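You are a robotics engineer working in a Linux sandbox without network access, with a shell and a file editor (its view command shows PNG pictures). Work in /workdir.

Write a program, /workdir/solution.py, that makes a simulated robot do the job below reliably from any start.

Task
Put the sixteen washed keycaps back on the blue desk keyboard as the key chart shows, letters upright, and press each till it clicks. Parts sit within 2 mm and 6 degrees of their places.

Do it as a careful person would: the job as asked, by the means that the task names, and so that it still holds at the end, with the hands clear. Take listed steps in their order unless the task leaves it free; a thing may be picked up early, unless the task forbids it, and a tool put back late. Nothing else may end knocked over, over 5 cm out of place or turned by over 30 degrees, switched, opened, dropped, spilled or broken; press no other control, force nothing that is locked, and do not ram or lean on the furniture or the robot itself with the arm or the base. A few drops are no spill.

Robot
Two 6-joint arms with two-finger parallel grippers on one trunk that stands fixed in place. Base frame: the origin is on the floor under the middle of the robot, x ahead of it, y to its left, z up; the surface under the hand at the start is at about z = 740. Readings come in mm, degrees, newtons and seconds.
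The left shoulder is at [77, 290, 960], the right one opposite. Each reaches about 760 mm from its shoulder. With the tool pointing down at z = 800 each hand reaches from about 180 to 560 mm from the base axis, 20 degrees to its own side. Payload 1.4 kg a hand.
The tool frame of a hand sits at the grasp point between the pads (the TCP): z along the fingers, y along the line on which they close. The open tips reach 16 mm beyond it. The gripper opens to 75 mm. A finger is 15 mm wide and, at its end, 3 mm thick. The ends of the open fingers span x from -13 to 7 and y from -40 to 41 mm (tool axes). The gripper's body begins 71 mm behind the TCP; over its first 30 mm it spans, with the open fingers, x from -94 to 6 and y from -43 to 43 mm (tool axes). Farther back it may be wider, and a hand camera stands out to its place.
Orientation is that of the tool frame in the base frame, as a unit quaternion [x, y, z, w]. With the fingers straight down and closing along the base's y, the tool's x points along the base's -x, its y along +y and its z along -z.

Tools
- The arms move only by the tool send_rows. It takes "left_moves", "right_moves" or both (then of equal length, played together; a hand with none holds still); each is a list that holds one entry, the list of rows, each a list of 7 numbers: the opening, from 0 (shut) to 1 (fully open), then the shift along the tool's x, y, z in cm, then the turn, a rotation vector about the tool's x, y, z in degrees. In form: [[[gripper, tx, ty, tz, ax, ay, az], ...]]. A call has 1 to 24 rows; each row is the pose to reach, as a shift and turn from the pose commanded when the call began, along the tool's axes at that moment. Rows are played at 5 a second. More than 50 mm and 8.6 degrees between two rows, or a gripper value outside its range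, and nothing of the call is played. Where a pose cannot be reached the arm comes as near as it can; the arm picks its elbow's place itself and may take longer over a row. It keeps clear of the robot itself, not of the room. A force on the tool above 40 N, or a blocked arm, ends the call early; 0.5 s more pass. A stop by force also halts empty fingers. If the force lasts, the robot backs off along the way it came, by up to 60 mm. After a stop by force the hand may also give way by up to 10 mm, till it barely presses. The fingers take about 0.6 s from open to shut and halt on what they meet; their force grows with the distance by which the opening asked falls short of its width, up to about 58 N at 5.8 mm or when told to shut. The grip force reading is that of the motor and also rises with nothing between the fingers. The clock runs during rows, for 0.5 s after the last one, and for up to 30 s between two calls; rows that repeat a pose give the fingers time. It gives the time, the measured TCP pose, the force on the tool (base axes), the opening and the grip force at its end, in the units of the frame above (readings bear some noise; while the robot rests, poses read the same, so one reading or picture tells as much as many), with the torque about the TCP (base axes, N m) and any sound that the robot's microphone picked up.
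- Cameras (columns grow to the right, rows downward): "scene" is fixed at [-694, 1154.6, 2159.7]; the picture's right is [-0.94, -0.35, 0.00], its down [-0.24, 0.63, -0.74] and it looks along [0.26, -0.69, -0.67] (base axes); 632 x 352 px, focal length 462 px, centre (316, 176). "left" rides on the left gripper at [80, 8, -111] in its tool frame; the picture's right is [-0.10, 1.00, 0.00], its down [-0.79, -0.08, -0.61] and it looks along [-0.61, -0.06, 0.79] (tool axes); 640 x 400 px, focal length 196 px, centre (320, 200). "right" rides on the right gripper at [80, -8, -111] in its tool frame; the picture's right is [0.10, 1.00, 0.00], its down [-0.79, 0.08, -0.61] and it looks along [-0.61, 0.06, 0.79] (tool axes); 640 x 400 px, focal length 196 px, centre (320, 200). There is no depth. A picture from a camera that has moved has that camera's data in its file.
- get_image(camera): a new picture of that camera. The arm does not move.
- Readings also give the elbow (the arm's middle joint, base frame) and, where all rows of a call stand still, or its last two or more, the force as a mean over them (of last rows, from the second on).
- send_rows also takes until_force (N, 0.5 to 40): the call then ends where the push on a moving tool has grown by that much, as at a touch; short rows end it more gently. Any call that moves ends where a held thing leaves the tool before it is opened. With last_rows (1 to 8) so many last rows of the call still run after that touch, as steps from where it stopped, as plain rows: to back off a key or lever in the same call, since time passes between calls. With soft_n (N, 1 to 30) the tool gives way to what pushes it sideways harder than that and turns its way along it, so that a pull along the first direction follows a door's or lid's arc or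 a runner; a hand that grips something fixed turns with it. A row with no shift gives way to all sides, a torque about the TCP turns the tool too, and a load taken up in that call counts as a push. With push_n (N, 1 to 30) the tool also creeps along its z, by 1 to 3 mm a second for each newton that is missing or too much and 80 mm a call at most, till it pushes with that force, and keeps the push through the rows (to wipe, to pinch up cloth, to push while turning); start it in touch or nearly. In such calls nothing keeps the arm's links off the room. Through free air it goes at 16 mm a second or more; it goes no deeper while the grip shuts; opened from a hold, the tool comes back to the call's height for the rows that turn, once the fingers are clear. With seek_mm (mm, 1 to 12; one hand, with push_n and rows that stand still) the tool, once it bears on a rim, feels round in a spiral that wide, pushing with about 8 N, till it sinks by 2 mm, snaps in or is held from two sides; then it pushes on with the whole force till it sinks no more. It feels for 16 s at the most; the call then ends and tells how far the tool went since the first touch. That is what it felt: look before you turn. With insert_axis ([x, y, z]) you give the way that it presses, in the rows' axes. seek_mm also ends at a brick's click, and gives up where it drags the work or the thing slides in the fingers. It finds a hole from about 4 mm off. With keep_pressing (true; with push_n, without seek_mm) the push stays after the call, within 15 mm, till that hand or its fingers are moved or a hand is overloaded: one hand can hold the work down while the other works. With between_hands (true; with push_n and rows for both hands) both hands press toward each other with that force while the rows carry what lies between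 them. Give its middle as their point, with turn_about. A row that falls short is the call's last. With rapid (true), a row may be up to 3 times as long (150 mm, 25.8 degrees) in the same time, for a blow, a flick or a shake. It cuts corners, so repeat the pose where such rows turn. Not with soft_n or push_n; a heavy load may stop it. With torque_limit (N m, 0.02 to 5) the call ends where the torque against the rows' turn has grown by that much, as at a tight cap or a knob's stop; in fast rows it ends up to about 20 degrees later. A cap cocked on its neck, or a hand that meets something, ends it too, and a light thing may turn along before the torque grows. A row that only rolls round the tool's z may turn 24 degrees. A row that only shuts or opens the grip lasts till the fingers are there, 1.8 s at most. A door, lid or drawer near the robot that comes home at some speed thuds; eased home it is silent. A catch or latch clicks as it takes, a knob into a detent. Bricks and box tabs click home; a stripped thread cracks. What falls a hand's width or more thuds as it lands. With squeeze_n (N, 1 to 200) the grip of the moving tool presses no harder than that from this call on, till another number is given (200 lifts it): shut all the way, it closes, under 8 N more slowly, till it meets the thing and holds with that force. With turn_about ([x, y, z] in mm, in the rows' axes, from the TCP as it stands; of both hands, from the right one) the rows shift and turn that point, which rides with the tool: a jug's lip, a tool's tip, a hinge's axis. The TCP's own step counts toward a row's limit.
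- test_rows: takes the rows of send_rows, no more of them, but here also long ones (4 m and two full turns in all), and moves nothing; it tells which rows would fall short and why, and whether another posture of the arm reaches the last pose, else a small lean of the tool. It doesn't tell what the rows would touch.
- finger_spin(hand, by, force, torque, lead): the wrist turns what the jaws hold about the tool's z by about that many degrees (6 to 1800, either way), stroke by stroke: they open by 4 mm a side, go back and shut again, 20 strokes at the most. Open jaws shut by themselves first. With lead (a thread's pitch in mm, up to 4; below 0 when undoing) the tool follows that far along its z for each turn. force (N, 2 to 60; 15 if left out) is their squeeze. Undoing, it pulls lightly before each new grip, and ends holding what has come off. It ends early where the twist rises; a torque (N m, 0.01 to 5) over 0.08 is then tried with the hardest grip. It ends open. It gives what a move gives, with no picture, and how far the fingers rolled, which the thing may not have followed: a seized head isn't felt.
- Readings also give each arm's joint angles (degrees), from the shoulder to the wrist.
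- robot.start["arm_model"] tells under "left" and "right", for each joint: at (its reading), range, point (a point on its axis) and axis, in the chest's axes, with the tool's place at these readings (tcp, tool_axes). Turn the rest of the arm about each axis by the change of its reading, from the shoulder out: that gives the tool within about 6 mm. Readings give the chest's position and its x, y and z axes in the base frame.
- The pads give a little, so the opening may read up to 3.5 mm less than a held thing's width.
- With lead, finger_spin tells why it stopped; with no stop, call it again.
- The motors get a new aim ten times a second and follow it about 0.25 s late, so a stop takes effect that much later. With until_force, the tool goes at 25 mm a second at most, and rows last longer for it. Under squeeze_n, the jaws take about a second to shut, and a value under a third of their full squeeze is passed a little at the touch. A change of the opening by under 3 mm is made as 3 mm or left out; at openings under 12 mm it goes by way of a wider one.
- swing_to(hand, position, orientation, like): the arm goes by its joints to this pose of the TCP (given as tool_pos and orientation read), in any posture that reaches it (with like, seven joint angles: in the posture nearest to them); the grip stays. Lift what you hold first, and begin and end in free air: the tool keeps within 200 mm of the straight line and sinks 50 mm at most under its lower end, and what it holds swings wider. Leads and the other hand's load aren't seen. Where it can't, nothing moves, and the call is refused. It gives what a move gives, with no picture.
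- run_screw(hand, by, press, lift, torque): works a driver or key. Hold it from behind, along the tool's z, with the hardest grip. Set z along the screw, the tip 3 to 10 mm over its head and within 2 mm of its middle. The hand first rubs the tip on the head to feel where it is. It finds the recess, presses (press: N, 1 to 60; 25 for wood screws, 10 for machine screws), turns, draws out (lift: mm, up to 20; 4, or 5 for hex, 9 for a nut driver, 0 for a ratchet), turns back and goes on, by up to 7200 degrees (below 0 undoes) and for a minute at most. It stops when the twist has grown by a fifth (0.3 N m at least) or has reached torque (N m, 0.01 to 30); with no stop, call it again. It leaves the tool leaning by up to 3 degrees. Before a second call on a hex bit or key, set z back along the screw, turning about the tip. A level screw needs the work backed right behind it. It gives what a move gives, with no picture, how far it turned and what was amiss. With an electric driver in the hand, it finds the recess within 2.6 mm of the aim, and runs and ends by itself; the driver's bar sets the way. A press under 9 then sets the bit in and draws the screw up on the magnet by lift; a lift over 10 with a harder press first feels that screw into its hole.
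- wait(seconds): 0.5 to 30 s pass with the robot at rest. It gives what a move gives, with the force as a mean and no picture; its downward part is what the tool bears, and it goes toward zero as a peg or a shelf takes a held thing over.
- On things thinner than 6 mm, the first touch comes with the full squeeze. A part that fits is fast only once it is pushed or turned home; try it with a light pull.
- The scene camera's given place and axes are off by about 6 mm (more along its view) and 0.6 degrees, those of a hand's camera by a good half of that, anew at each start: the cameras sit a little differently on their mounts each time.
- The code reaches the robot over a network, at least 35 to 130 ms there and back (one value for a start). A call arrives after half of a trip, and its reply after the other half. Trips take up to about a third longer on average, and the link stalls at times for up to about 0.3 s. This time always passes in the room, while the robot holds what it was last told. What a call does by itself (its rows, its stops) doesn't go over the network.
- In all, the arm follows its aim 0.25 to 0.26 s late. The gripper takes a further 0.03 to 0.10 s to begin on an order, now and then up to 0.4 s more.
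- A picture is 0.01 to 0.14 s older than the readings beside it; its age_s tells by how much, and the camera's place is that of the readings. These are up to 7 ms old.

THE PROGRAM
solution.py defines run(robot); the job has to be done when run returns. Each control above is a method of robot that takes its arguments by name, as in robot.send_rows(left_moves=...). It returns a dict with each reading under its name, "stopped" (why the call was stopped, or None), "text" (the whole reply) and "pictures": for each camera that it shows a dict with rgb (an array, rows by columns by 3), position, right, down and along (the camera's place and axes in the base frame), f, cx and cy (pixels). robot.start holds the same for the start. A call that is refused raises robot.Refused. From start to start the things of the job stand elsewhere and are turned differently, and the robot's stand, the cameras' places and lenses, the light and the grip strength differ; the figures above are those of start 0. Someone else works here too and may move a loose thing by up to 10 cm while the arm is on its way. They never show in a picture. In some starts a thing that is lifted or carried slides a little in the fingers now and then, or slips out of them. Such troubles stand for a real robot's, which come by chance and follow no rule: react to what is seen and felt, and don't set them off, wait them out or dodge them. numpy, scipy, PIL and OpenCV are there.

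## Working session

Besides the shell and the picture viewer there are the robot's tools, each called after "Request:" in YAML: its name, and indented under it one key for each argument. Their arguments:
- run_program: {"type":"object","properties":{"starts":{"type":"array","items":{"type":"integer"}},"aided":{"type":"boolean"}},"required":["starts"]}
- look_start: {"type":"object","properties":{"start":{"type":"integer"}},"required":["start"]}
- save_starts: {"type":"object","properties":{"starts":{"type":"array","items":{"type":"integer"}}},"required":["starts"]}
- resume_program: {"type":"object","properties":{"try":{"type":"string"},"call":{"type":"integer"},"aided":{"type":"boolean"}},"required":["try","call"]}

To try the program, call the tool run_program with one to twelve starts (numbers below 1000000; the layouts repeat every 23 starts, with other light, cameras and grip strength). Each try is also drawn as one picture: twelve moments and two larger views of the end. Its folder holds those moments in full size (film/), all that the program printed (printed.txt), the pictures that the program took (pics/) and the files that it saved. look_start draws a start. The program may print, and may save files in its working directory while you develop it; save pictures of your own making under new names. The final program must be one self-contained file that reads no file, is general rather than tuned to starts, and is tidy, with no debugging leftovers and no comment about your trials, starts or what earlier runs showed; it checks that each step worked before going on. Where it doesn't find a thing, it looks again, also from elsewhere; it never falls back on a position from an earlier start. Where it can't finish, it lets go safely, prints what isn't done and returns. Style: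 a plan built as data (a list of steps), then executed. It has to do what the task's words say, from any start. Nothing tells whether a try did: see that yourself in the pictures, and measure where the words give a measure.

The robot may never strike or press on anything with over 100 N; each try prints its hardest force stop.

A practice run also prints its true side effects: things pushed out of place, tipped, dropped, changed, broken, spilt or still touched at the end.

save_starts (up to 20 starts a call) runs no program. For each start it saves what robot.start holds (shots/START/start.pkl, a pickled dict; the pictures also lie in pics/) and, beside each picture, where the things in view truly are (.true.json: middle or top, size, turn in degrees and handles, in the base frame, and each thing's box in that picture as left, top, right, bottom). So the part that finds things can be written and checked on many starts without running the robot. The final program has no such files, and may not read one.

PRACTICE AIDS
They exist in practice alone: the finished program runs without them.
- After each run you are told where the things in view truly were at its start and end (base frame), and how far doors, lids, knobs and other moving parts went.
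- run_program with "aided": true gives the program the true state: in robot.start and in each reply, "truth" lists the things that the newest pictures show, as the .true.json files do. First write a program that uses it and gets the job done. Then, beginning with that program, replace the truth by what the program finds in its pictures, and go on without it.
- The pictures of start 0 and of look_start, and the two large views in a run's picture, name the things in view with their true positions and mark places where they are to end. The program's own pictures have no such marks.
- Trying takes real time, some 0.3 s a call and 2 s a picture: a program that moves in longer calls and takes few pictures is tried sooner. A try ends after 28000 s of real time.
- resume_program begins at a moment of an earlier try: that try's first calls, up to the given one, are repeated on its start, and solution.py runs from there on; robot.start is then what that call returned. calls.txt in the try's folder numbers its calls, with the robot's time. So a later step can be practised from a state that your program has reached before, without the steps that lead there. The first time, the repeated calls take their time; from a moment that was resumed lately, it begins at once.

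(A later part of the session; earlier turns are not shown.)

```bash
cd /workdir && cat src/p5_plan.py src/p6_job.py
```

```text
# ---------------------------------------------------------------- choosing grasps and viewpoints

GRIP_HEIGHT = 6.0  # of the fingers' lowest edge over the cap's base
FINGER_ROOM = 4.5  # beside a cap, for each open finger
HOVER = 40.0
CARRY_HEIGHT = KEY_TOPS + 14
TRAVEL_HEIGHT = 825.0
CAMERA_AT_TIP = np.array([78.0, 0.0, -127.0])
HAND_BODY = np.r_[box((4, -46, -96), (-48, 0, 48), (-87, -120)), box((-5, -87), (-40, 40), (-190, -260)),
                  CAMERA_AT_TIP + box((-22, 22), (-30, 0, 30), (-20, 14)), box((30,), (-20, 20), (-110,))]
TRUNK = (shift(0, 0, 900), (140, 370, 60))

Grasp = namedtuple("Grasp", "side hold width pitch skew")  # hold: the tip's pose in the cap's frame
Move = namedtuple("Move", "cost grasp goal")  # goal: the cap's pose on the table, or None for its stem


def lowest_edge(pitch):
    """The point of the fingers' ends that meets a cap's sloping sides."""
    return np.array([5 * np.clip(pitch / 12, -1, 1), 0, 0])


def hand_points(opening):
    """Points on the outside of the hand, in the tip's frame."""
    fingers = [(x, sign * (opening / 2 + thickness), -up)
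               for up, thickness in ((0, 2.6), (8, 3.8), (16, 5), (24, 6.3), (40, 11), (60, 19))
               for x in (5, -up / 2, -5 - up) for sign in (1, -1)]
    return np.r_[fingers, HAND_BODY]


def box_distance(points, T, half):
    """The distance from the nearest of the points to a box with its middle at T."""
    outside = np.abs(apply(inverse(T), points)) - half
    return float((np.linalg.norm(np.maximum(outside, 0), axis=1) + np.minimum(outside.max(1), 0)).min())


def shortfall(value, least, ample):
    """A cost that rises from 0 at `ample` to 1 at `least`, and is infinite below."""
    return math.inf if value < least else max(0.0, (ample - value) / (ample - least)) ** 2


class Planner:
    """Rates poses of the hands for reach and clearance, and picks the next move of a cap."""

    def __init__(self, scene):
        self.scene = scene

    def reach_cost(self, side, T):
        q = self.scene.estimate.joints(side, T)
        across = -SIDES[side] * T[1, 3]
        return (shortfall(joint_room(q), 5, 15) + 1.5 * shortfall(q[2] - STRAIGHT_ELBOW, 14, 40)
                + shortfall(260 - across, 0, 160))

    def pose_cost(self, side, T, opening, name=None, on_keyboard=False):
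        """How awkward it is to come down to this pose; the cap `name` is no obstacle."""
        cost = max(self.reach_cost(side, T), self.reach_cost(side, shift(z=HOVER) @ T))
        if cost == math.inf:
            return cost
        points = apply(T, hand_points(opening))
        body = points[-len(HAND_BODY):]
        cost += shortfall(body[:, 2].min() - TABLE, 8, 30) + shortfall(points[:, 2].min() - TABLE, 1, 2)
        cost += 2 * shortfall(box_distance(np.r_[body, body + (0, 0, HOVER)], *TRUNK), 8, 30)
        if not self.scene.has_keyboard:
            return cost
        board = self.scene.pose("keyboard") @ shift(z=-13)
        cost += shortfall(box_distance(body, board, (*BOARD_HALF, 13)), 3, 20)
        if on_keyboard:
            return cost
        cost += 2 * shortfall(box_distance(points, board, (*BOARD_HALF, 13)), -2, 8)
        for other in self.scene.lying - {name}:
            place = self.scene.pose(other) @ shift(z=CAP_HEIGHT / 2)
            if length(place[:2, 3] - T[:2, 3]) < 220:
                cost += 2 * shortfall(box_distance(points, place, (KEYS[other].half, 9, 5.5)), -4, 6)
        low = points[(points[:, 2] < TABLE + 45) & (np.linalg.norm(points[:, :2] - T[:2, 3], axis=1) > 25)]
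        return cost + 0.1 * np.count_nonzero(~self.scene.is_bare(low))

    def grasps(self, key):
        """Ways to hold an upright cap by two opposite faces, each with what it costs."""
        for side, yaw, pitch in itertools.product(SIDES, (0, 90, 180, 270), (0, -12, 12, 20, 27, 33, 38, 43, 47)):
            width = 2 * key.half if yaw % 180 else 18.0
            if width < 45:
                hold = level(0, 0, GRIP_HEIGHT, yaw) @ turn("y", 180 - pitch) @ shift(*-lowest_edge(pitch))
                yield (pitch / 25) ** 2 + 0.3 * (pitch != 0) + 0.4 * (width > 19), Grasp(side, hold, width, pitch, 0)

    def pick_cost(self, key, T, grasp):
        return self.pose_cost(grasp.side, pick_pose(T, grasp), pick_opening(grasp), key.name)

    def free_spots(self, key):
        """Places with bare table all round, away from the keyboard and the other caps."""
        room = key.half + 22
        ring = box(np.linspace(-room, room, 7), np.linspace(-room, room, 7), (0,))
        ring = ring[np.linalg.norm(ring, axis=1) <= room + 1]
        board = self.scene.pose("keyboard") @ shift(z=-13)
        for spot in box(range(240, 580, 30), range(-360, 361, 30), (TABLE + 5,)):
            if (box_distance(spot[None], board, (*BOARD_HALF, 13)) > room + 10 and self.scene.is_bare(spot + ring).all()
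                    and all(length(spot - self.scene.pose(other)[:3, 3]) > room + KEYS[other].half
                            for other in self.scene.lying - {key.name})):
                yield spot[:2]

    def next_move(self, key, avoid=()):
        """The cheapest way for an upright cap: straight to its stem, or by way of a free spot."""
        T, slot = self.scene.pose(key.name), self.scene.slot(key)
        picks, puts, moves = [], [], []
        for cost, grasp in self.grasps(key):
            put = 2 * cost + self.pose_cost(grasp.side, slot @ grasp.hold, grasp.width, on_keyboard=True)
            pick = self.pick_cost(key, T, grasp) + 2 * sum(same_grasp(grasp, other) for other in avoid)
            moves.append(Move(pick + put, grasp, None))
            puts.append((put + 2 * sum(same_grasp(grasp, other) for other in avoid), grasp))
            picks.append((pick + cost / 2, grasp))
            if key.half < 10 and grasp.pitch > 25:
                for skewed in (grasp._replace(skew=skew) for skew in (-28, -14, 14, 28)):
                    picks.append((self.pick_cost(key, T, skewed) + cost / 2 + abs(skewed.skew) / 20, skewed))
        picks, puts = (sorted((g for g in found if g[0] < math.inf), key=lambda g: g[0])[:4] for found in (picks, puts))
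        best = min(moves, key=lambda move: move.cost)
        spots = list(self.free_spots(key)) if picks and puts and picks[0][0] + puts[0][0] + 2 < best.cost else []
        way = {tuple(spot): (length(spot - T[:2, 3]) + length(spot - slot[:2, 3])) / 400 for spot in spots}
        for spot in sorted(way, key=way.get):
            for (pick, first), (put, second), yaw in itertools.product(picks, puts, range(0, 360, 30)):
                cost, goal = pick + put + 2 + way[spot], level(*spot, TABLE, yaw)
                for grasp in (second, first._replace(skew=0)):
                    if cost < best.cost:
                        cost += self.pick_cost(key, goal, grasp)
                if cost < best.cost:
                    best = Move(cost, first, goal)
        if best.cost == math.inf:
            raise Trouble("no hand can bring it to its stem")
        return best

    def viewpoints(self, spot, height):
        """Sides and poses from which a hand's camera looks down on the spot, best first."""
        views = []
        for side, swing, back in itertools.product(SIDES, (0, -45, 45, -90, 90), range(0, 200, 30)):
            out = np.asarray(spot, float) - SHOULDER[side][:2]
            yaw = math.degrees(math.atan2(out[1], out[0])) + swing
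            T = level(*(spot - back * out / length(out)), height, yaw) @ shift(28) @ DOWN
            cost = self.pose_cost(side, T, FULL_OPENING, on_keyboard=True) + back / 40 + abs(swing) / 90
            if cost < math.inf:
                views.append((cost, side, swing, T))
        best = {}
        for cost, side, swing, T in sorted(views, key=lambda view: view[0]):
            best.setdefault((side, swing), (cost, side, T))
        return list(best.values())


def pick_pose(T, grasp):
    """The tip's pose for gripping a cap that lies at T; the closing fingers undo a skew."""
    return T @ turn("z", grasp.skew) @ grasp.hold


def pick_opening(grasp):
    skew = math.radians(abs(grasp.skew))
    return grasp.width * (math.cos(skew) + math.sin(skew)) + 2 * FINGER_ROOM


def same_grasp(a, b):
    return a.side == b.side and length(between(a.hold, b.hold)[3:]) < 45


# ---------------------------------------------------------------- the job

CARRY_SQUEEZE, PUSH_SQUEEZE = 4, 14
PUSH_FORCES = (6, 12, 17, 23, 30)
WIDTH_SLOPE = 5 / 11  # by how much a cap narrows for each millimetre of height
SURVEY_SPOTS = [(x, y) for x in (480, 300, 620) for y in (100, -100, 300, -300)]


class Moved(Trouble):
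    """A thing is not where the move was planned for."""


class Job:
    """The steps of the plan."""

    def __init__(self, robot):
        self.scene = Scene()
        self.planner = Planner(self.scene)
        self.arms = {side: Arm(robot, side, self.scene.estimate) for side in SIDES}
        self.searched = []

    # ---- getting about and looking

    def park(self, side):
        arm = self.arms[side]
        if not arm.parked:
            arm.travel(shift(270, 450 * SIDES[side], 950) @ DOWN, 900)
            arm.parked = True

    def use(self, side):
        """This arm, with the other one out of its way."""
        for other in SIDES.keys() - {side}:
            self.park(other)
        return self.arms[side]

    def view(self, side, T):
        """Take in what the camera shows from this pose; tell whether that includes the keyboard."""
        arm = self.use(side)
        arm.asked_opening = FULL_OPENING
        arm.travel(T, TRAVEL_HEIGHT)
        arm.set_opening(FULL_OPENING)
        picture = arm.look()
        found = self.scene.see_keyboard(picture, search=True)
        if self.scene.has_keyboard:
            self.scene.see_table(picture)
        return picture, found

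    def view_spot(self, spot, height, rank=0, sides=SIDES):
        views = [(cost + self.arms[side].parked, side, T)
                 for cost, side, T in self.planner.viewpoints(spot, height) if side in sides]
        if not views:
            return None, False
        return self.view(*sorted(views, key=lambda view: view[0])[rank % len(views)][1:])

    def measure_fingers(self, side):
        """Find where the camera truly sits, from pictures of the fingers against bare table."""
        arm = self.use(side)
        for x, y in ((260, 380), (250, 220), (330, 300), (400, 120), (260, 60), (450, 250)):
            arm.travel(shift(x, y * SIDES[side], 840) @ turn("y", 195), TRAVEL_HEIGHT)
            pictures = []
            for opening in (FULL_OPENING, 58, 42, 26):
                arm.set_opening(opening)
                pictures.append(arm.look())
            mount = fit_mount(pictures)
            if mount is not None:
                arm.mount = mount
                return
        raise Trouble(f"the {side} fingers do not show clearly")

    def find_keyboard(self):
        for spot in [(420, 0), *SURVEY_SPOTS]:
            picture, found = self.view_spot(spot, 900)
            if found:
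                return
            guesses = keyboard_guesses(picture, self.scene.camera(picture), set(WASHED) - self.scene.seated) if picture else []
            if guesses and self.view_spot(guesses[0][:2, 3], 850)[1]:
                return
        raise Trouble("the keyboard is not to be seen")

    def learn_arm(self, side):
        """Look at the keyboard from several postures, which shows the arm's errors."""
        for rank, (along, height) in enumerate(((0, 860), (70, 830), (-70, 830), (0, 900))):
            self.view_spot(apply(self.scene.pose("keyboard"), (along, 0, 0))[:2], height, rank, [side])

    def find_caps(self, names):
        """Look at what lies unread, and round the table, till these caps are found."""
        scene = self.scene
        for rank, height in enumerate((820, 810, 840)):
            spots, visited = list(SURVEY_SPOTS), []
            while set(names) - scene.lying - scene.seated:
                fresh = [spot for spot in scene.unread if all(length(spot - other) > 20 for other in visited)]
                if fresh:
                    visited.append(fresh[0])
                    self.view_spot(fresh[0], height, rank)
                elif spots:
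                    self.view_spot(spots.pop(0), height + 60, rank)
                else:
                    break

    # ---- handling a cap

    def fix_cap(self, arm, key, read):
        """Look at a cap that is about to be gripped, and give its pose."""
        picture, before = arm.look(), self.scene.pose(key.name)
        self.scene.see_keyboard(picture, search=read)
        if not self.scene.track_cap(picture, key, read):
            self.scene.lying.discard(key.name)
            self.scene.see_table(picture)
            raise Moved("it is not where it was")
        change = between(before, self.scene.pose(key.name))
        if length(change[:3]) > 15 or length(change[3:]) > 12:
            raise Moved("it has been moved")
        return self.scene.pose(key.name)

    def pick(self, key, grasp):
        """Grip the cap and lift it; give its pose in the tip's frame."""
        arm, scene = self.use(grasp.side), self.scene
        arm.asked_opening = pick_opening(grasp)
        arm.travel(shift(z=HOVER) @ pick_pose(scene.pose(key.name), grasp), TRAVEL_HEIGHT - 20)
        arm.shake(arm.aim(shift(z=HOVER) @ pick_pose(scene.pose(key.name), grasp)))
        T = self.fix_cap(arm, key, read=True)
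        arm.settle(shift(z=12) @ pick_pose(T, grasp), 1.2, 2)
        T = self.fix_cap(arm, key, read=False)
        for _ in range(3):
            arm.settle(pick_pose(T, grasp), 0.7, 3)
            T = self.fix_cap(arm, key, read=False)
            if length(arm.tip()[:3, 3] - pick_pose(T, grasp)[:3, 3]) > 1.5:
                continue
            arm.set_opening(0, squeeze_n=CARRY_SQUEEZE)
            arm.set_opening(0)
            height = (grasp.width - arm.opening) / WIDTH_SLOPE
            if 0.5 < height < 10 and not grasp.skew:
                scene.estimate.feel(arm.side, arm.q, lowest_edge(grasp.pitch), TABLE + height)
            if abs(height - GRIP_HEIGHT) < 1.6:
                break
            arm.set_opening(pick_opening(grasp))
            T = self.fix_cap(arm, key, read=False)
        else:
            raise Trouble("no good grip on it")
        held = inverse(shift(z=height - GRIP_HEIGHT) @ grasp.hold)
        scene.lying.discard(key.name)
        lifted = shift(z=CARRY_HEIGHT - TABLE) @ arm.tip()
        arm.travel(lifted, 0, step=6)
        return self.see_held(arm, arm.look(), key, grasp, held)

    def see_held(self, arm, picture, key, grasp, held):
        """The cap's pose in the tip's frame, from a picture of it against the table."""
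        across, along = grasp.hold[:3, 1], np.cross(grasp.hold[:3, 1], (0, 0, 1))
        height = (grasp.width - arm.opening) / WIDTH_SLOPE
        if not 0 < height < 10:
            raise Lost("it slipped from the fingers")
        held = held @ shift(z=apply(inverse(held), lowest_edge(grasp.pitch))[2] - height)
        freedom = [(*across, 0, 0, 0), (*2 * along, 0, 0, 0), (0, 0, 0, *3 * across), (0, 0, 0, *3 * along), (0, 0, 0, 0, 0, 1)]
        T = inverse(arm.mount) @ held
        for margin in (5, 3):
            mask = grow(picture.outline(T, cap_corners(key)), margin) & self.scene.table_view(picture)
            cost, T = fit_cap(picture, key, T, mask, freedom)
        self.held_cost = cost
        return arm.mount @ T

    def release(self, arm, grasp, room):
        arm.set_opening(grasp.width - GRIP_HEIGHT * WIDTH_SLOPE + 2 * room)
        arm.shake(arm.aim(shift(z=12) @ arm.tip()), 1.2)
        arm.travel(shift(z=HOVER - 12) @ arm.tip(), 0)

    def set_down(self, key, grasp, held, goal):
        arm = self.arms[grasp.side]
        T = goal @ inverse(held)
        arm.travel(shift(z=12) @ T, T[2, 3] + CARRY_HEIGHT - TABLE, step=25)
        self.scene.see_keyboard(arm.look())
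        arm.settle(shift(z=-1) @ T, 2.0, 2)
        self.scene.estimate.put(key.name, goal)
        self.scene.lying.add(key.name)
        self.release(arm, grasp, FINGER_ROOM)
        self.fix_cap(arm, key, read=True)

    def insert(self, key, grasp, held):
        """Carry the cap to its stem and push it down till it clicks."""
        arm, scene = self.arms[grasp.side], self.scene
        base = held[:3, 3]

        def over(height):
            return shift(z=height) @ scene.slot(key) @ inverse(held)

        arm.travel(over(CARRY_HEIGHT - KEY_TOPS + CAP_HEIGHT), 0, step=25)
        for attempt in range(5):
            picture = arm.look()
            scene.estimate.loosen("keyboard", 0.5)
            cap = grow(picture.outline(inverse(arm.mount) @ held, cap_corners(key)), 8)
            if not scene.see_keyboard(picture, search=True, hidden=cap):
                raise Trouble("the keyboard is not where it was")
            miss = apply(arm.tip(), base) - apply(over(CAP_HEIGHT + 4), base)
            if attempt and length(miss[:2]) < 1.2:
                break
            arm.settle(over(CAP_HEIGHT + 4), 0.8, 3, base)
        arm.clicked = False
        arm.settle(over(3), 0.8, 3, base)
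        for force in PUSH_FORCES:
            arm.push(over(0), force, squeeze_n=PUSH_SQUEEZE)
            if arm.clicked:
                break
        arm.shake(arm.aim(arm.tip()), 1.2)
        scene.estimate.loosen("keyboard", 1.5)
        self.release(arm, grasp, 2.2)
        if not arm.clicked:
            raise Trouble("it did not click")
        scene.seated.add(key.name)

    def seat(self, name):
        """Bring one cap home, by way of free spots on the table where that is needed."""
        key, failed = KEYS[name], []
        for _ in range(6):
            self.find_caps([name])
            if name not in self.scene.lying:
                raise Trouble("it is not to be seen")
            move = self.planner.next_move(key, failed)
            try:
                held = self.pick(key, move.grasp)
                if move.goal is None:
                    return self.insert(key, move.grasp, held)
                self.set_down(key, move.grasp, held, move.goal)
            except Moved:
                pass
            except Trouble as trouble:
                failed.append(move.grasp)
                arm = self.arms[move.grasp.side]
                arm.travel(shift(z=HOVER) @ arm.tip(), 0)
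                raise
        raise Trouble("it would not go home")


def make_plan():
    """The steps in their order, each a method of Job and its arguments."""
    return [
        *((Job.measure_fingers, side) for side in SIDES),
        (Job.find_keyboard,),
        *((Job.learn_arm, side) for side in SIDES),
        (Job.find_caps, WASHED),
        *((Job.seat, name) for name in WASHED),
        *((Job.park, side) for side in SIDES),
    ]


def run(robot):
    job = Job(robot)
    for step, *arguments in make_plan():
        try:
            step(job, *arguments)
        except Trouble as trouble:
            print(f"{step.__name__} {arguments}: {trouble}")
```

```bash
cd /workdir && cat dev/build.py dev/debug.py dev/off.py dev/x1.py dev/x2.py; cat /tmp/t6.py
```

```text
exec(open('/workdir/dev/load.py').read())
s=source(PARTS)
if 'final' not in sys.argv:
    s+=open('/workdir/dev/debug.py').read()
    for f in sys.argv[1:]: s+='\n'+open(f).read()
open('/workdir/solution.py','w').write(s); compile(s,'s','exec'); print(len(s.split('\n')),'lines')


# ======== development instrumentation ========
import pickle as _pk, time as _time, traceback as _tb, functools as _ft
np.set_printoptions(precision=2, suppress=True, linewidth=220)
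_OUT = open('out.txt', 'w'); _LOG = []; _S = dict(n=0, t=0, truth={}, pic=0)
def P(*a): print('[%d %.0fs]' % (_S['n'], _S['t']), *a, file=_OUT, flush=True)
_NM = {'three': '3', 'seven': '7', 'back': 'Back', 'tab': 'Tab', 'enter': 'Enter', 'space': 'Space', 'blue': 'keyboard'}
def _short(n):
    w = n.split(); return w[1].upper() if w[0] == 'letter' else _NM.get(w[0], n)
class _Robot:
    def __init__(s, r): s._r = r; s.start = r.start; s.Refused = r.Refused
    def __getattr__(s, k):
        f = getattr(s._r, k)
        def g(**kw):
            r = f(**kw); _S['n'] += 1
            if 'time' in r: _S['t'] = r['time']
            if r.get('truth'): _S['truth'] = {_short(t['name']): t for t in r['truth']}
            ex = [l for l in r['text'].split('\n') if l and not l.startswith(('left', 'right', 'chest', 'head', 'time', 'stops so'))] if k == 'send_rows' else []
            if ex or r.get('stopped'): P('   !', ex, r.get('stopped'))
            _S['reply'] = r if k == 'send_rows' else _S.get('reply')
            return r
        return g
def _wrap(cls, name, before=None, after=None):
    f = getattr(cls, name)
    @_ft.wraps(f)
    def g(s, *a, **k):
        if before: before(s, *a, **k)
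        try: r = f(s, *a, **k)
        except Trouble as e:
            if cls is Job: P('  X', name, type(e).__name__, e)
            raise
        if after: after(s, r, *a, **k)
        return r
    setattr(cls, name, g)
def _tr(n):
    t = _S['truth'].get(n); return t and (t['centre'], t['yaw'], t['tilt'], t['foot_top_z'])
def _g(g): return '%s p%d s%d w%d y%d' % (g.side, g.pitch, g.skew, g.width, heading(g.hold @ DOWN))
def _look(s, r):
    r.n = _S['n']; _LOG.append(dict(k='look', n=_S['n'], side=s.side, q=s.q, opening=s.opening, mount=s.mount, tip=s.tip(), truth=_S['truth'], step=_S.get('step')))
_wrap(Arm, 'look', after=_look)
def _settled(s, r, T, tolerance=0, tries=0, point=(0, 0, 0)): P('    settle', r, apply(s.tip(), point) - apply(T, point), 'droop', s.droop)
def _shook(s, r, q, amplitude=1.6, **k): _LOG.append(dict(k='shake', n=_S['n'], side=s.side, cmd=q, q=s.q, amp=amplitude, joints=_S['reply'][s.side + '_joint angles']))
_wrap(Arm, 'shake', after=_shook)
_wrap(Arm, 'settle', after=_settled)
_wrap(Arm, 'push', after=lambda s, r, T, force, **k: P('    push', force, 'off', s.tip()[:3, 3] - T[:3, 3], 'F', _S['reply'][s.side + '_contact_force'], 'open', s.opening, s.clicked))
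_wrap(Estimate, 'feel', before=lambda s, side, q, point, height: P('    feel h %.2f est %.2f' % (height - TABLE, apply(s.tip(side, q), point)[2] - TABLE)))
_see = Estimate.see
def _see2(s, picture, name, rough, points, pixels, noise):
    rel = lambda: inverse(s.pose(name)) @ s.tip(picture.side, picture.q)
    a = rel() if name in s.placed else None
    r = _see(s, picture, name, rough, points, pixels, noise)
    _LOG.append(dict(k='see', n=picture.n, name=name, points=points, pixels=pixels, ok=r, pose=s.pose(name) if name in s.placed else None, tip=s.tip(picture.side, picture.q)))
    if a is not None and (name == 'keyboard' or _S.get('step') == name or not r): P('    see', name, len(points), r, 'tip change', rel()[:3, 3] - a[:3, 3], '%.2f deg' % length(between(a, rel())[3:]))
    return r
Estimate.see = _see2
_wrap(Job, 'view', after=lambda s, r, side, T: P(' view', side, T[:3, 3].round(), round(heading(T @ DOWN)), r[1], 'lying', len(s.scene.lying), 'unread', len(s.scene.unread)))
_wrap(Job, 'measure_fingers', after=lambda s, r, side: P('mount', side, s.arms[side].mount[:3, 3] + (2, 0, 16)))
def _seat(s, name): _S['step'] = name; P('== seat', name)
_wrap(Job, 'seat', before=_seat)
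_wrap(Job, 'pick', before=lambda s, key, g: P('  pick', key.name, _g(g), s.scene.pose(key.name)[:3, 3].round(), round(heading(s.scene.pose(key.name)))))
def _held(s, r, arm, picture, key, g, held, *a):
    P('    held', between(inverse(g.hold), r), 'open', arm.opening, 'cost %.2f' % getattr(s, 'held_cost', 0), _tr(key.name)); _LOG.append(dict(k='held', n=picture.n, name=key.name, grasp=tuple(g), prior=held, held=r))
_wrap(Job, 'see_held', after=_held)
_wrap(Job, 'set_down', before=lambda s, key, g, held, goal: P('  set down', goal[:3, 3].round(), round(heading(goal))))
_wrap(Job, 'insert', before=lambda s, key, g, held: (P('  insert'), _S.update(ins=(key, held))), after=lambda s, r, key, g, held: P('  OK', key.name))
def _rel(s, arm, g, room):
    if room < 3 and CHECK:
        key, held = _S['ins']; p = arm.look()
        ok = s.scene.see_keyboard(p, hidden=grow(p.outline(inverse(arm.mount) @ held, cap_corners(key)), 8))
        P('    seated vs held', ok, between(s.scene.slot(key), arm.tip() @ held), _tr(key.name))
        _LOG.append(dict(k='seated', n=p.n, name=key.name, grasp=tuple(g), held=held, true=inverse(arm.tip()) @ s.scene.slot(key), clicked=arm.clicked))
_wrap(Job, 'release', before=_rel)
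CHECK = True
_run = run
def run(robot):
    t = _time.time()
    try: _run(_Robot(robot))
    except Exception: P(_tb.format_exc()); print('CRASH')
    P('done', 'real %.0f' % (_time.time() - t)); _pk.dump(_LOG, open('log.pkl', 'wb'))
exec(open('/workdir/dev/load.py').read())
exec(source(PARTS))
np.set_printoptions(precision=2, suppress=True, linewidth=200)
exec(open('/workdir/dev/lay.py').read().split("if __name__")[0])
def campose(j):
    T=np.eye(4); T[:3,:3]=Rotation.from_matrix(np.array([j['right'],j['down'],j['along']]).T).as_matrix(); T[:3,3]=j['position']; return T
def tippose(r,side):
    T=np.eye(4); T[:3,:3]=Rotation.from_quat(r[side+'_orientation']).as_matrix(); T[:3,3]=r[side+'_tool_pos']; return T@TCP_TO_TIP
def given_mount(s,side):
    st=pickle.load(open(f'/workdir/shots/{s}/start.pkl','rb')); return inverse(tippose(st,side))@campose(st['pictures'][side])
def loadpic(f,side,given,mount,opening):
    j=json.load(open(f[:-4]+'.json')); j['rgb']=cv2.imread(f)[:,:,::-1]
    return Picture(j,side,backward(side,campose(j)@inverse(given)),opening,mount)
def trials(job):
    global CARRY_SQUEEZE, GRIP_HEIGHT
    sc, pl = job.scene, job.planner
    params = itertools.cycle([(4, 6), (10, 6), (25, 6), (10, 3), (58, 6), (25, 3), (4, 3)]); done = 0
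    for name in [n for n in WASHED if KEYS[n].half < 30] * 2:
        key = KEYS[name]
        if name not in sc.lying or done >= 14: continue
        if min(pl.pick_cost(key, sc.pose(name), g) for c, g in pl.grasps(key) if g.pitch == 0 and g.width == 18) > 0.7: continue
        CARRY_SQUEEZE, GRIP_HEIGHT = next(params); _S['step'] = name
        c, g = min(((pl.pick_cost(key, sc.pose(name), g), g) for c, g in pl.grasps(key) if g.pitch == 0 and g.width == 18), key=lambda x: x[0])
        arm = job.arms[g.side]; stage = 'pick'; done += 1; o = []
        try:
            held = job.pick(key, g); goal = sc.pose(name); T = arm.tip(); stage = 'carry'; o.append((arm.opening, _S['reply'][g.side + '_grip_force']))
            d = SHOULDER[g.side][:2] - T[:2, 3]; d = np.array([d[1], -d[0]]) / length(d) * 60 * SIDES[g.side] * -1
            for i in range(2):
                arm.travel(shift(*d) @ T, 0, step=25); arm.travel(T, 0, step=25); o.append(arm.opening)
            stage = 'down'; job.set_down(key, g, held, goal); P('RESULT', name, CARRY_SQUEEZE, GRIP_HEIGHT, 'ok', o)
        except Trouble as e:
            o.append((arm.opening, _S['reply'][g.side + '_grip_force'])); arm.travel(shift(z=HOVER) @ arm.tip(), 0); arm.look()
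            P('RESULT', name, CARRY_SQUEEZE, GRIP_HEIGHT, stage, e, o, _tr(name)); sc.lying.discard(name)
_plan = make_plan
def make_plan(): return _plan()[:5] + [(trials,)]
def run(robot):
    robot = _Robot(robot); job = Job(robot); R = []
    arm = job.use('left')
    for T in (shift(330, 200, 830) @ DOWN, shift(540, 250, 830) @ DOWN):
        arm.travel(T, 830); q0 = backward('left', arm.command)
        seq = list(np.arange(0, 2.6, .25)) + list(np.arange(2.25, -2.6, -.25)) + [0, 0, 0]
        P('pose', q0)
        for a in seq:
            arm.play([q0 + a * np.sign(DITHER)] * 1); P('%.2f' % a, (arm.q - q0) * np.sign(DITHER), _S['reply']['left_contact_force'])
exec(open('/workdir/dev/off.py').read())
import time
for s in range(23):
    L=layout(s); sc=Scene(); k=L['blue desk keyboard']; sc.estimate.put('keyboard',level(*k['centre'][:2],766,k['yaw'])); sc.has_keyboard=True; sc.bare[:]=True
    for n in WASHED:
        if n in L: sc.estimate.put(n,level(*L[n]['centre'][:2],740,L[n]['yaw'])); sc.lying.add(n)
    pl=Planner(sc); o=[]; t=time.time()
    for n in WASHED:
        if n not in L: continue
        d=''
        for i in range(4):
            try: m=pl.next_move(KEYS[n])
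            except Trouble: d+='FAIL'; break
            d+='%s%d%s '%(m.grasp.side[0],m.grasp.pitch,'s%d'%m.grasp.skew if m.grasp.skew else '')
            if m.goal is None: break
            sc.estimate.put(n,m.goal)
        sc.lying.discard(n)
        if d not in('l0 ','r0 '): o.append(f'{n}:{d.strip()}')
    print(s,'%.0fs'%(time.time()-t),' | '.join(o))
```

```bash
cd /workdir && ls runs && cat runs/015_start3/out.txt | cut -c1-200 | sed -n 1,200p
```

```text
002_start1
004_start3
005_start12
005_start17
005_start3
005_start7
006_start7
007_start7
008_start7
009_start3
010_start7
011_start7
012_start7
013_start7
014_start15
014_start3
014_start7
015_start3
016_start12
016_start3
016_start9
017_start12
[10 10s] mount left [  82.07    5.81 -115.44]
[20 19s] mount right [  80.48   -8.95 -110.52]
[23 24s]  view right [392. -60. 900.] -50 True lying 0 unread 8
[27 33s]     see keyboard 5 True tip change [ 9.6   3.57 -3.02] 2.92 deg
[27 33s]  view left [436.  27. 860.] 50 True lying 1 unread 13
[32 47s]     see keyboard 5 True tip change [-2.77 -0.4   0.58] 0.62 deg
[32 47s]  view left [375. -55. 830.] -135 True lying 2 unread 15
[36 57s]     see keyboard 6 True tip change [ 2.88 -0.79 -0.07] 0.54 deg
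[36 57s]  view left [441.  92. 830.] 14 True lying 2 unread 20
[39 61s]     see keyboard 19 True tip change [-19.18   2.1   -0.19] 0.29 deg
[39 61s]  view left [364.  57. 900.] -39 True lying 6 unread 19
[44 74s]     see keyboard 5 True tip change [-0.44  1.61 -1.41] 0.52 deg
[44 74s]  view right [392.  21. 860.] 131 True lying 7 unread 24
[48 84s]     see keyboard 5 True tip change [-1.35 -1.63  0.95] 0.41 deg
[48 84s]  view right [440. -76. 830.] -12 True lying 8 unread 26
[52 91s]     see keyboard 23 True tip change [17.5   2.07 -1.41] 0.65 deg
[52 91s]  view right [348.  32. 830.] 91 True lying 9 unread 26
[55 94s]     see keyboard 24 True tip change [-1.99 -2.01  0.09] 0.36 deg
[55 94s]  view right [344. -15. 900.] 87 True lying 10 unread 25
[60 106s]  view left [509. 135. 820.] -107 False lying 11 unread 24
[63 109s]  view left [515. 195. 820.] -100 False lying 12 unread 23
[66 113s]     see keyboard 25 True tip change [-17.9   -1.02  -0.26] 0.07 deg
[66 113s]  view left [466.  56. 820.] -118 True lying 13 unread 22
[71 124s]     see keyboard 5 True tip change [-0.7   2.74  0.57] 0.08 deg
[71 124s]  view right [ 480. -226.  820.] 10 True lying 14 unread 23
[74 129s]  view right [ 529. -200.  820.] 99 False lying 15 unread 22
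[79 139s]  view left [263. 213. 820.] -23 False lying 16 unread 20
[79 139s] == seat Space
[79 139s]   pick Space left p0 s0 w18 y180 [457. 247. 740.] 174
[82 145s]     see keyboard 24 True tip change [-0.49  1.93  0.14] 0.45 deg
[82 145s]     see Space 4 True tip change [-0.99  0.52  0.02] 0.07 deg
[83 149s]     settle True [ 0.2  -0.03  1.13] droop [-0.01  0.06  0.06 -0.1  -0.03 -0.04]
[84 149s]     see keyboard 20 True tip change [-1.    0.44 -0.43] 0.09 deg
[84 149s]     see Space 4 True tip change [ 0.03 -0.11  0.01] 0.01 deg
[85 153s]     settle True [ 0.19 -0.31  0.51] droop [-0.02  0.11  0.06 -0.11 -0.01 -0.06]
[86 153s]     see keyboard 17 True tip change [ 0.01  0.14 -0.  ] 0.08 deg
[86 153s]     see Space 4 True tip change [ 0.07  0.08 -0.05] 0.01 deg
[88 156s]     feel h 6.38 est 6.36
[90 158s]     held [ 0.3  -0.08 -0.38 -1.32 -0.32 -0.01] open 15.1 cost 0.63 ([461.0, 250.0, 773.0], 174.0, 1, [766.0, 780.0])
[90 158s]   set down [330. 240. 740.] 60
[93 166s]     see keyboard 8 True tip change [-0.12  0.13 -0.32] 0.11 deg
[94 169s]     settle True [1.52 0.77 0.86] droop [ 0.04  0.3  -0.12  0.21 -0.15 -0.1 ]
[98 175s]     see keyboard 11 True tip change [ 0.82  0.52 -0.17] 0.13 deg
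[98 175s]     see Space 4 True tip change [-0.21 -1.1  -0.04] 0.34 deg
[98 175s]   pick Space left p0 s0 w18 y0 [329. 241. 740.] 60
[103 191s]     see keyboard 11 True tip change [-0.35  0.18  0.1 ] 0.17 deg
[103 191s]     see Space 4 True tip change [-0.06  0.15 -0.01] 0.04 deg
[105 198s]     settle True [-0.93  0.05 -0.38] droop [ 0.05 -0.02 -0.17  0.23 -0.08  0.04]
[106 198s]     see keyboard 9 True tip change [-0.88  0.33 -0.19] 0.13 deg
[106 198s]     see Space 4 True tip change [-0.07  0.06 -0.03] 0.04 deg
[109 208s]     settle False [-0.52 -0.73 -0.37] droop [ 0.06 -0.2  -0.21  0.2   0.01 -0.06]
[110 208s]     see keyboard 8 True tip change [ 0.58 -0.5  -0.51] 0.18 deg
[110 208s]     see Space 4 True tip change [ 0.11 -0.06  0.09] 0.05 deg
[112 215s]     settle True [ 0.12 -0.38  0.72] droop [ 0.05 -0.04 -0.27  0.03 -0.06 -0.08]
[113 215s]     see keyboard 8 True tip change [-1.27  0.37  0.2 ] 0.18 deg
[113 215s]     see Space 4 True tip change [0.   0.09 0.09] 0.04 deg
[115 218s]     feel h 7.04 est 7.13
[117 220s]     held [-1.39  0.09 -1.04 -0.16 -0.07  0.  ] open 14.8 cost 0.65 None
[117 220s]   insert
[120 228s]     see keyboard 20 True tip change [0.08 0.99 0.35] 0.23 deg
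[123 238s]     settle False [ 1.08 -0.27  0.2 ] droop [ 0.1  -0.17  0.05 -0.17 -0.08  0.12]
[124 238s]     see keyboard 20 True tip change [ 1.1  -1.13 -0.32] 0.25 deg
[127 249s]     settle False [-1.52  0.59 -1.68] droop [ 0.07 -0.48 -0.38  0.26 -0.13 -0.07]
[128 249s]     see keyboard 20 True tip change [-0.58  0.07 -0.63] 0.08 deg
[131 259s]     settle False [ 0.91 -0.27  1.77] droop [ 0.11 -0.1   0.07 -0.12  0.06 -0.05]
[132 259s]     see keyboard 20 True tip change [ 0.01 -0.19  0.14] 0.08 deg
[133 263s]     settle True [-0.09 -0.37 -0.08] droop [-0.   -0.02 -0.12  0.1  -0.16 -0.2 ]
[134 266s]     push 6 off [ 0.05  0.38 -0.08] F [2.1, -2.0, 6.7] open 14.4 False
[135 269s]     push 12 off [-0.76  0.33 -0.96] F [0.4, -0.8, 10.4] open 14.4 False
[136 273s]    ! ['heard: snap'] None
[136 273s]     push 17 off [-0.89  0.28 -2.72] F [0.1, 0.4, 14.5] open 14.4 True
[138 276s]     see keyboard 18 True tip change [-0.08 -0.36  0.12] 0.10 deg
[138 276s]     seated vs held True [-0.    0.15  0.01 -0.48  0.28 -0.19] ([379.0, 12.0, 761.0], -90.0, 0, [755.0, 766.0])
[141 282s]   OK Space
[141 282s] == seat Tab
[141 282s]   pick Tab left p0 s0 w27 y90 [210.  14. 740.] 180
[144 288s]     see keyboard 16 True tip change [ 0.04  0.8  -0.49] 0.20 deg
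[144 288s]     see Tab 4 True tip change [ 1.33 -0.16  0.1 ] 0.42 deg
[145 291s]     settle True [-0.06  0.64  0.12] droop [ 0.08 -0.03 -0.09 -0.03  0.    0.05]
[146 291s]     see keyboard 12 True tip change [ 0.27 -0.36  0.16] 0.16 deg
[146 291s]     see Tab 4 True tip change [ 0.21 -0.33  0.03] 0.13 deg
[149 302s]     settle False [-0.12 -0.08 -1.34] droop [ 0.14 -0.14 -0.2   0.09 -0.07  0.14]
[150 302s]     see keyboard 9 True tip change [-0.23  0.55 -0.51] 0.09 deg
[150 302s]     see Tab 4 True tip change [ 0.14 -0.    0.07] 0.02 deg
[153 312s]     settle False [ 0.87 -0.71  0.21] droop [ 0.17 -0.22  0.02 -0.11  0.07  0.16]
[154 312s]     see keyboard 10 True tip change [ 0.1  -0.17 -0.01] 0.10 deg
[154 312s]     see Tab 4 True tip change [-0.05  0.01 -0.01] 0.02 deg
[156 316s]     feel h 5.12 est 6.39
[157 317s]    ! ['stopped in row 4 (left hand): the held thing left the tool; the commanded pose is now the measured one'] stopped in row 4 (left hand): the held thing left the tool; the commanded pos
[157 317s]   X pick Lost it slipped from the fingers
[158 318s]   X seat Lost it slipped from the fingers
[158 318s] == seat Back
[158 318s]   pick Back right p20 s0 w37 y-90 [ 577. -154.  740.] 110
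[162 329s]     see Back 4 True tip change [-17.46   7.28  -0.05] 0.48 deg
[162 329s]   X pick Moved it has been moved
[162 329s]   pick Back right p20 s0 w37 y-90 [ 578. -135.  740.] 109
[165 334s]     see Back 4 True tip change [-0.52 -0.05  0.22] 0.31 deg
[167 342s]     settle False [-3.6  -0.88 -5.07] droop [-0.14  0.36 -1.2   0.73  0.19 -0.06]
[168 342s]     see Back 4 True tip change [ 0.48 -0.15 -0.03] 0.28 deg
[171 352s]     settle False [-1.87 -0.95 -4.21] droop [-0.21  0.21 -1.18  0.76  0.31 -0.06]
[172 352s]     see Back 4 True tip change [-0.45  0.04 -0.17] 0.05 deg
[175 362s]     settle False [-2.95 -0.6  -2.17] droop [-0.24  0.21 -1.2   0.86  0.3   0.09]
[176 362s]     see Back 4 True tip change [-0.77  0.03 -0.03] 0.02 deg
[179 373s]     settle False [-1.95 -1.65  0.89] droop [-0.14  0.45 -1.11  0.52  0.43  0.15]
[180 373s]     see Back 4 True tip change [ 0.67 -0.25  0.13] 0.04 deg
[180 373s]   X pick Trouble no good grip on it
[181 374s]   X seat Trouble no good grip on it
[181 374s] == seat Enter
[181 374s]   pick Enter right p0 s0 w18 y180 [ 302. -124.  740.] 173
[184 380s]     see Enter 4 True tip change [-0.93 -0.97 -0.2 ] 0.14 deg
[185 384s]     settle True [ 0.01 -0.03 -0.85] droop [-0.19  0.32 -1.04  0.52  0.37  0.26]
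[186 384s]     see Enter 4 True tip change [-0.19  0.49  0.09] 0.04 deg
[187 388s]     settle True [ 0.47  0.26 -0.59] droop [-0.26  0.18 -0.9   0.46  0.23  0.13]
[188 388s]     see Enter 4 True tip change [-0.06  0.34  0.07] 0.08 deg
[190 391s]     feel h 3.96 est 5.58
[192 392s]     see Enter 4 True tip change [-0.16  0.2   0.05] 0.01 deg
[194 400s]     settle True [-0.31 -0.07 -0.81] droop [-0.2  -0.09 -0.84  0.59  0.31  0.33]
[195 400s]     see Enter 4 True tip change [ 0.37 -0.6  -0.18] 0.01 deg
[197 403s]     feel h 4.84 est 5.13
[199 405s]     held [ 0.18 -0.09  1.16  0.15 -5.65  0.16] open 15.8 cost 0.51 ([306.0, -141.0, 781.0], 172.0, 1, [775.0, 786.0])
[199 405s]   insert
[201 409s]   X insert Trouble the keyboard is not where it was
[202 410s]   X seat Trouble the keyboard is not where it was
[202 410s] == seat W
[202 410s]   pick W right p0 s0 w18 y0 [ 332. -292.  740.] 28
[205 417s]     see W 4 True tip change [0.61 0.8  0.24] 0.03 deg
[207 424s]     settle True [-0.39 -0.03 -0.2 ] droop [-0.15 -0.42 -0.55  0.36  0.14  0.27]
[208 424s]     see W 4 True tip change [ 0.23 -0.75 -0.05] 0.19 deg
[209 428s]     settle True [ 0.35 -0.42  0.38] droop [-0.07 -0.33 -0.59  0.42  0.17  0.23]
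[210 428s]     see W 4 True tip change [-0.06  0.21 -0.05] 0.17 deg
[212 431s]     feel h 5.50 est 6.43
[214 433s]     held [-1.99  0.23  0.5   3.83  8.84  0.27] open 15.5 cost 0.13 ([333.0, -309.0, 780.0], 27.0, 4, [773.0, 786.0])
[214 433s]   set down [300. -60. 740.] 0
[215 435s]    ! ['stopped in row 4 (right hand): the held thing left the tool; the commanded pose is now the measured one'] stopped in row 4 (right hand): the held thing left the tool; the commanded p
[215 435s]   X set_down Lost it slipped from the fingers
[216 436s]   X seat Lost it slipped from the fingers
[216 436s] == seat R
[216 436s]   pick R left p0 s0 w18 y180 [293.  32. 740.] 88
[221 448s]     see keyboard 26 True tip change [ 0.36 -0.09 -0.04] 0.04 deg
[221 448s]   X pick Moved it is not where it was
[227 462s]  view right [ 529. -200.  820.] 99 False lying 12 unread 22
[230 465s]  view right [ 483. -105.  820.] 111 False lying 12 unread 21
[236 479s]  view left [511. 204. 820.] -99 False lying 12 unread 22
[239 482s]  view left [526. 161. 820.] -103 False lying 12 unread 22
[244 494s]     see keyboard 26 True tip change [19.32  0.32  0.49] 0.08 deg
[244 494s]  view right [ 456. -144.  820.] 22 True lying 12 unread 24
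[247 497s]     see keyboard 11 True tip change [ 0.6   0.09 -0.5 ] 0.06 deg
[247 497s]     see R 4 True tip change [ 44.35 -45.92   0.  ] 0.75 deg
[247 497s]  view right [ 402. -145.  820.] 24 True lying 13 unread 25
[247 497s]   pick R left p-12 s0 w18 y180 [244. -12. 740.] 88
[251 509s]     see keyboard 5 True tip change [ 1.44  0.6  -1.13] 0.43 deg
[251 509s]     see R 4 True tip change [19.14  0.88 -0.01] 0.42 deg
[251 509s]   X pick Moved it has been moved
[251 509s]   pick R left p-12 s0 w18 y180 [244. -31. 740.] 89
[254 514s]     see keyboard 5 True tip change [ 0.79 -0.08 -0.22] 0.11 deg
[254 514s]     see R 4 True tip change [0.4  0.07 0.02] 0.11 deg
[256 521s]     settle False [ 0.83  0.3  -1.37] droop [ 0.32 -0.4   0.51 -0.47  0.18  0.11]
[257 521s]     see R 4 True tip change [ 0.15  0.36 -0.06] 0.15 deg
[258 525s]     settle True [-0.02 -0.16  0.5 ] droop [ 0.3  -0.19  0.24 -0.22  0.13  0.11]
[259 525s]     see R 4 True tip change [ 0.03 -0.75  0.01] 0.10 deg
[261 528s]     feel h 6.38 est 6.65
[263 530s]     held [ 0.73  0.33 -0.38  1.41 -4.07  0.63] open 15.1 cost 0.18 ([250.0, -24.0, 776.0], 89.0, 1, [770.0, 782.0])
[263 530s]   insert
[266 540s]     see keyboard 18 True tip change [-19.96  -0.69  -0.89] 0.18 deg
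[269 550s]     settle False [-0.74  0.42 -1.9 ] droop [ 0.31 -0.76  0.59 -0.34  0.14  0.12]
[270 550s]     see keyboard 17 True tip change [ 0.64 -0.06  0.37] 0.09 deg
[273 560s]     settle True [-0.6  -0.34 -0.39] droop [ 0.33 -0.42  0.32  0.02  0.26  0.12]
[274 564s]    ! ['heard: snap'] None
[274 564s]     push 6 off [ 0.04  1.89 -0.38] F [0.9, -1.3, 7.5] open 14.4 True
[276 567s]     see keyboard 13 True tip change [-0.12  0.15  0.19] 0.03 deg
[276 567s]     seated vs held True [-0.25  0.39  1.05  0.25  0.55 -0.44] ([436.0, 48.0, 761.0], -90.0, 0, [755.0, 766.0])
[279 573s]   OK R
[279 573s] == seat Y
[279 573s]   pick Y left p0 s0 w18 y0 [227.  56. 740.] -80
[284 587s]     see keyboard 20 True tip change [1.06 1.09 0.12] 0.15 deg
[284 587s]     see Y 4 True tip change [-0.14  0.02 -0.03] 0.13 deg
[286 594s]     settle False [-0.4   1.47  0.41] droop [ 0.47 -0.49  0.27 -0.22  0.3   0.2 ]
[287 594s]     see keyboard 18 True tip change [ 0.06 -0.49 -0.23] 0.09 deg
[287 594s]     see Y 4 True tip change [ 0.01 -0.05  0.03] 0.24 deg
[290 604s]     settle True [0.47 0.05 0.26] droop [ 0.42 -0.36  0.4  -0.3   0.22  0.32]
[291 604s]     see keyboard 15 True tip change [ 0.48 -0.33  0.04] 0.05 deg
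[291 604s]     see Y 4 True tip change [-0.01  0.   -0.  ] 0.03 deg
[293 607s]     feel h 6.38 est 6.70
[294 609s]    ! ['stopped in row 4 (left hand): the held thing left the tool; the commanded pose is now the measured one'] stopped in row 4 (left hand): the held thing left the tool; the commanded pos
[294 609s]   X pick Lost it slipped from the fingers
[295 610s]   X seat Lost it slipped from the fingers
[295 610s] == seat P
[295 610s]   pick P right p0 s0 w18 y90 [ 404. -322.  740.] -20
[299 621s]     see P 4 True tip change [0.09 0.61 0.24] 0.02 deg
[301 628s]     settle False [ 0.96 -1.28  0.07] droop [ 0.22 -0.45 -0.1   0.36 -0.31  0.2 ]
[302 628s]     see P 4 True tip change [-0.1   0.33  0.26] 0.07 deg
[305 638s]     settle False [1.65 0.4  0.49] droop [ 0.22 -0.66  0.12  0.21 -0.34  0.18]
[306 638s]     see P 4 True tip change [-0.27 -0.07 -0.02] 0.01 deg
[309 648s]     settle False [-1.    0.25 -0.25] droop [ 0.3  -0.53 -0.11  0.23 -0.33  0.33]
[310 648s]     see P 4 True tip change [-0.04 -0.13 -0.11] 0.15 deg
[312 652s]     feel h 7.04 est 7.02
[314 654s]     held [-0.37  0.16 -1.04 -7.85  2.28  1.42] open 14.8 cost 0.13 ([407.0, -338.0, 779.0], -21.0, 1, [773.0, 785.0])
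[314 654s]   insert
[315 658s]    ! ['stopped in row 13 (right hand): the held thing left the tool; the commanded pose is now the measured one'] stopped in row 13 (right hand): the held thing left the tool; the commanded
[315 658s]   X insert Lost it slipped from the fingers
```

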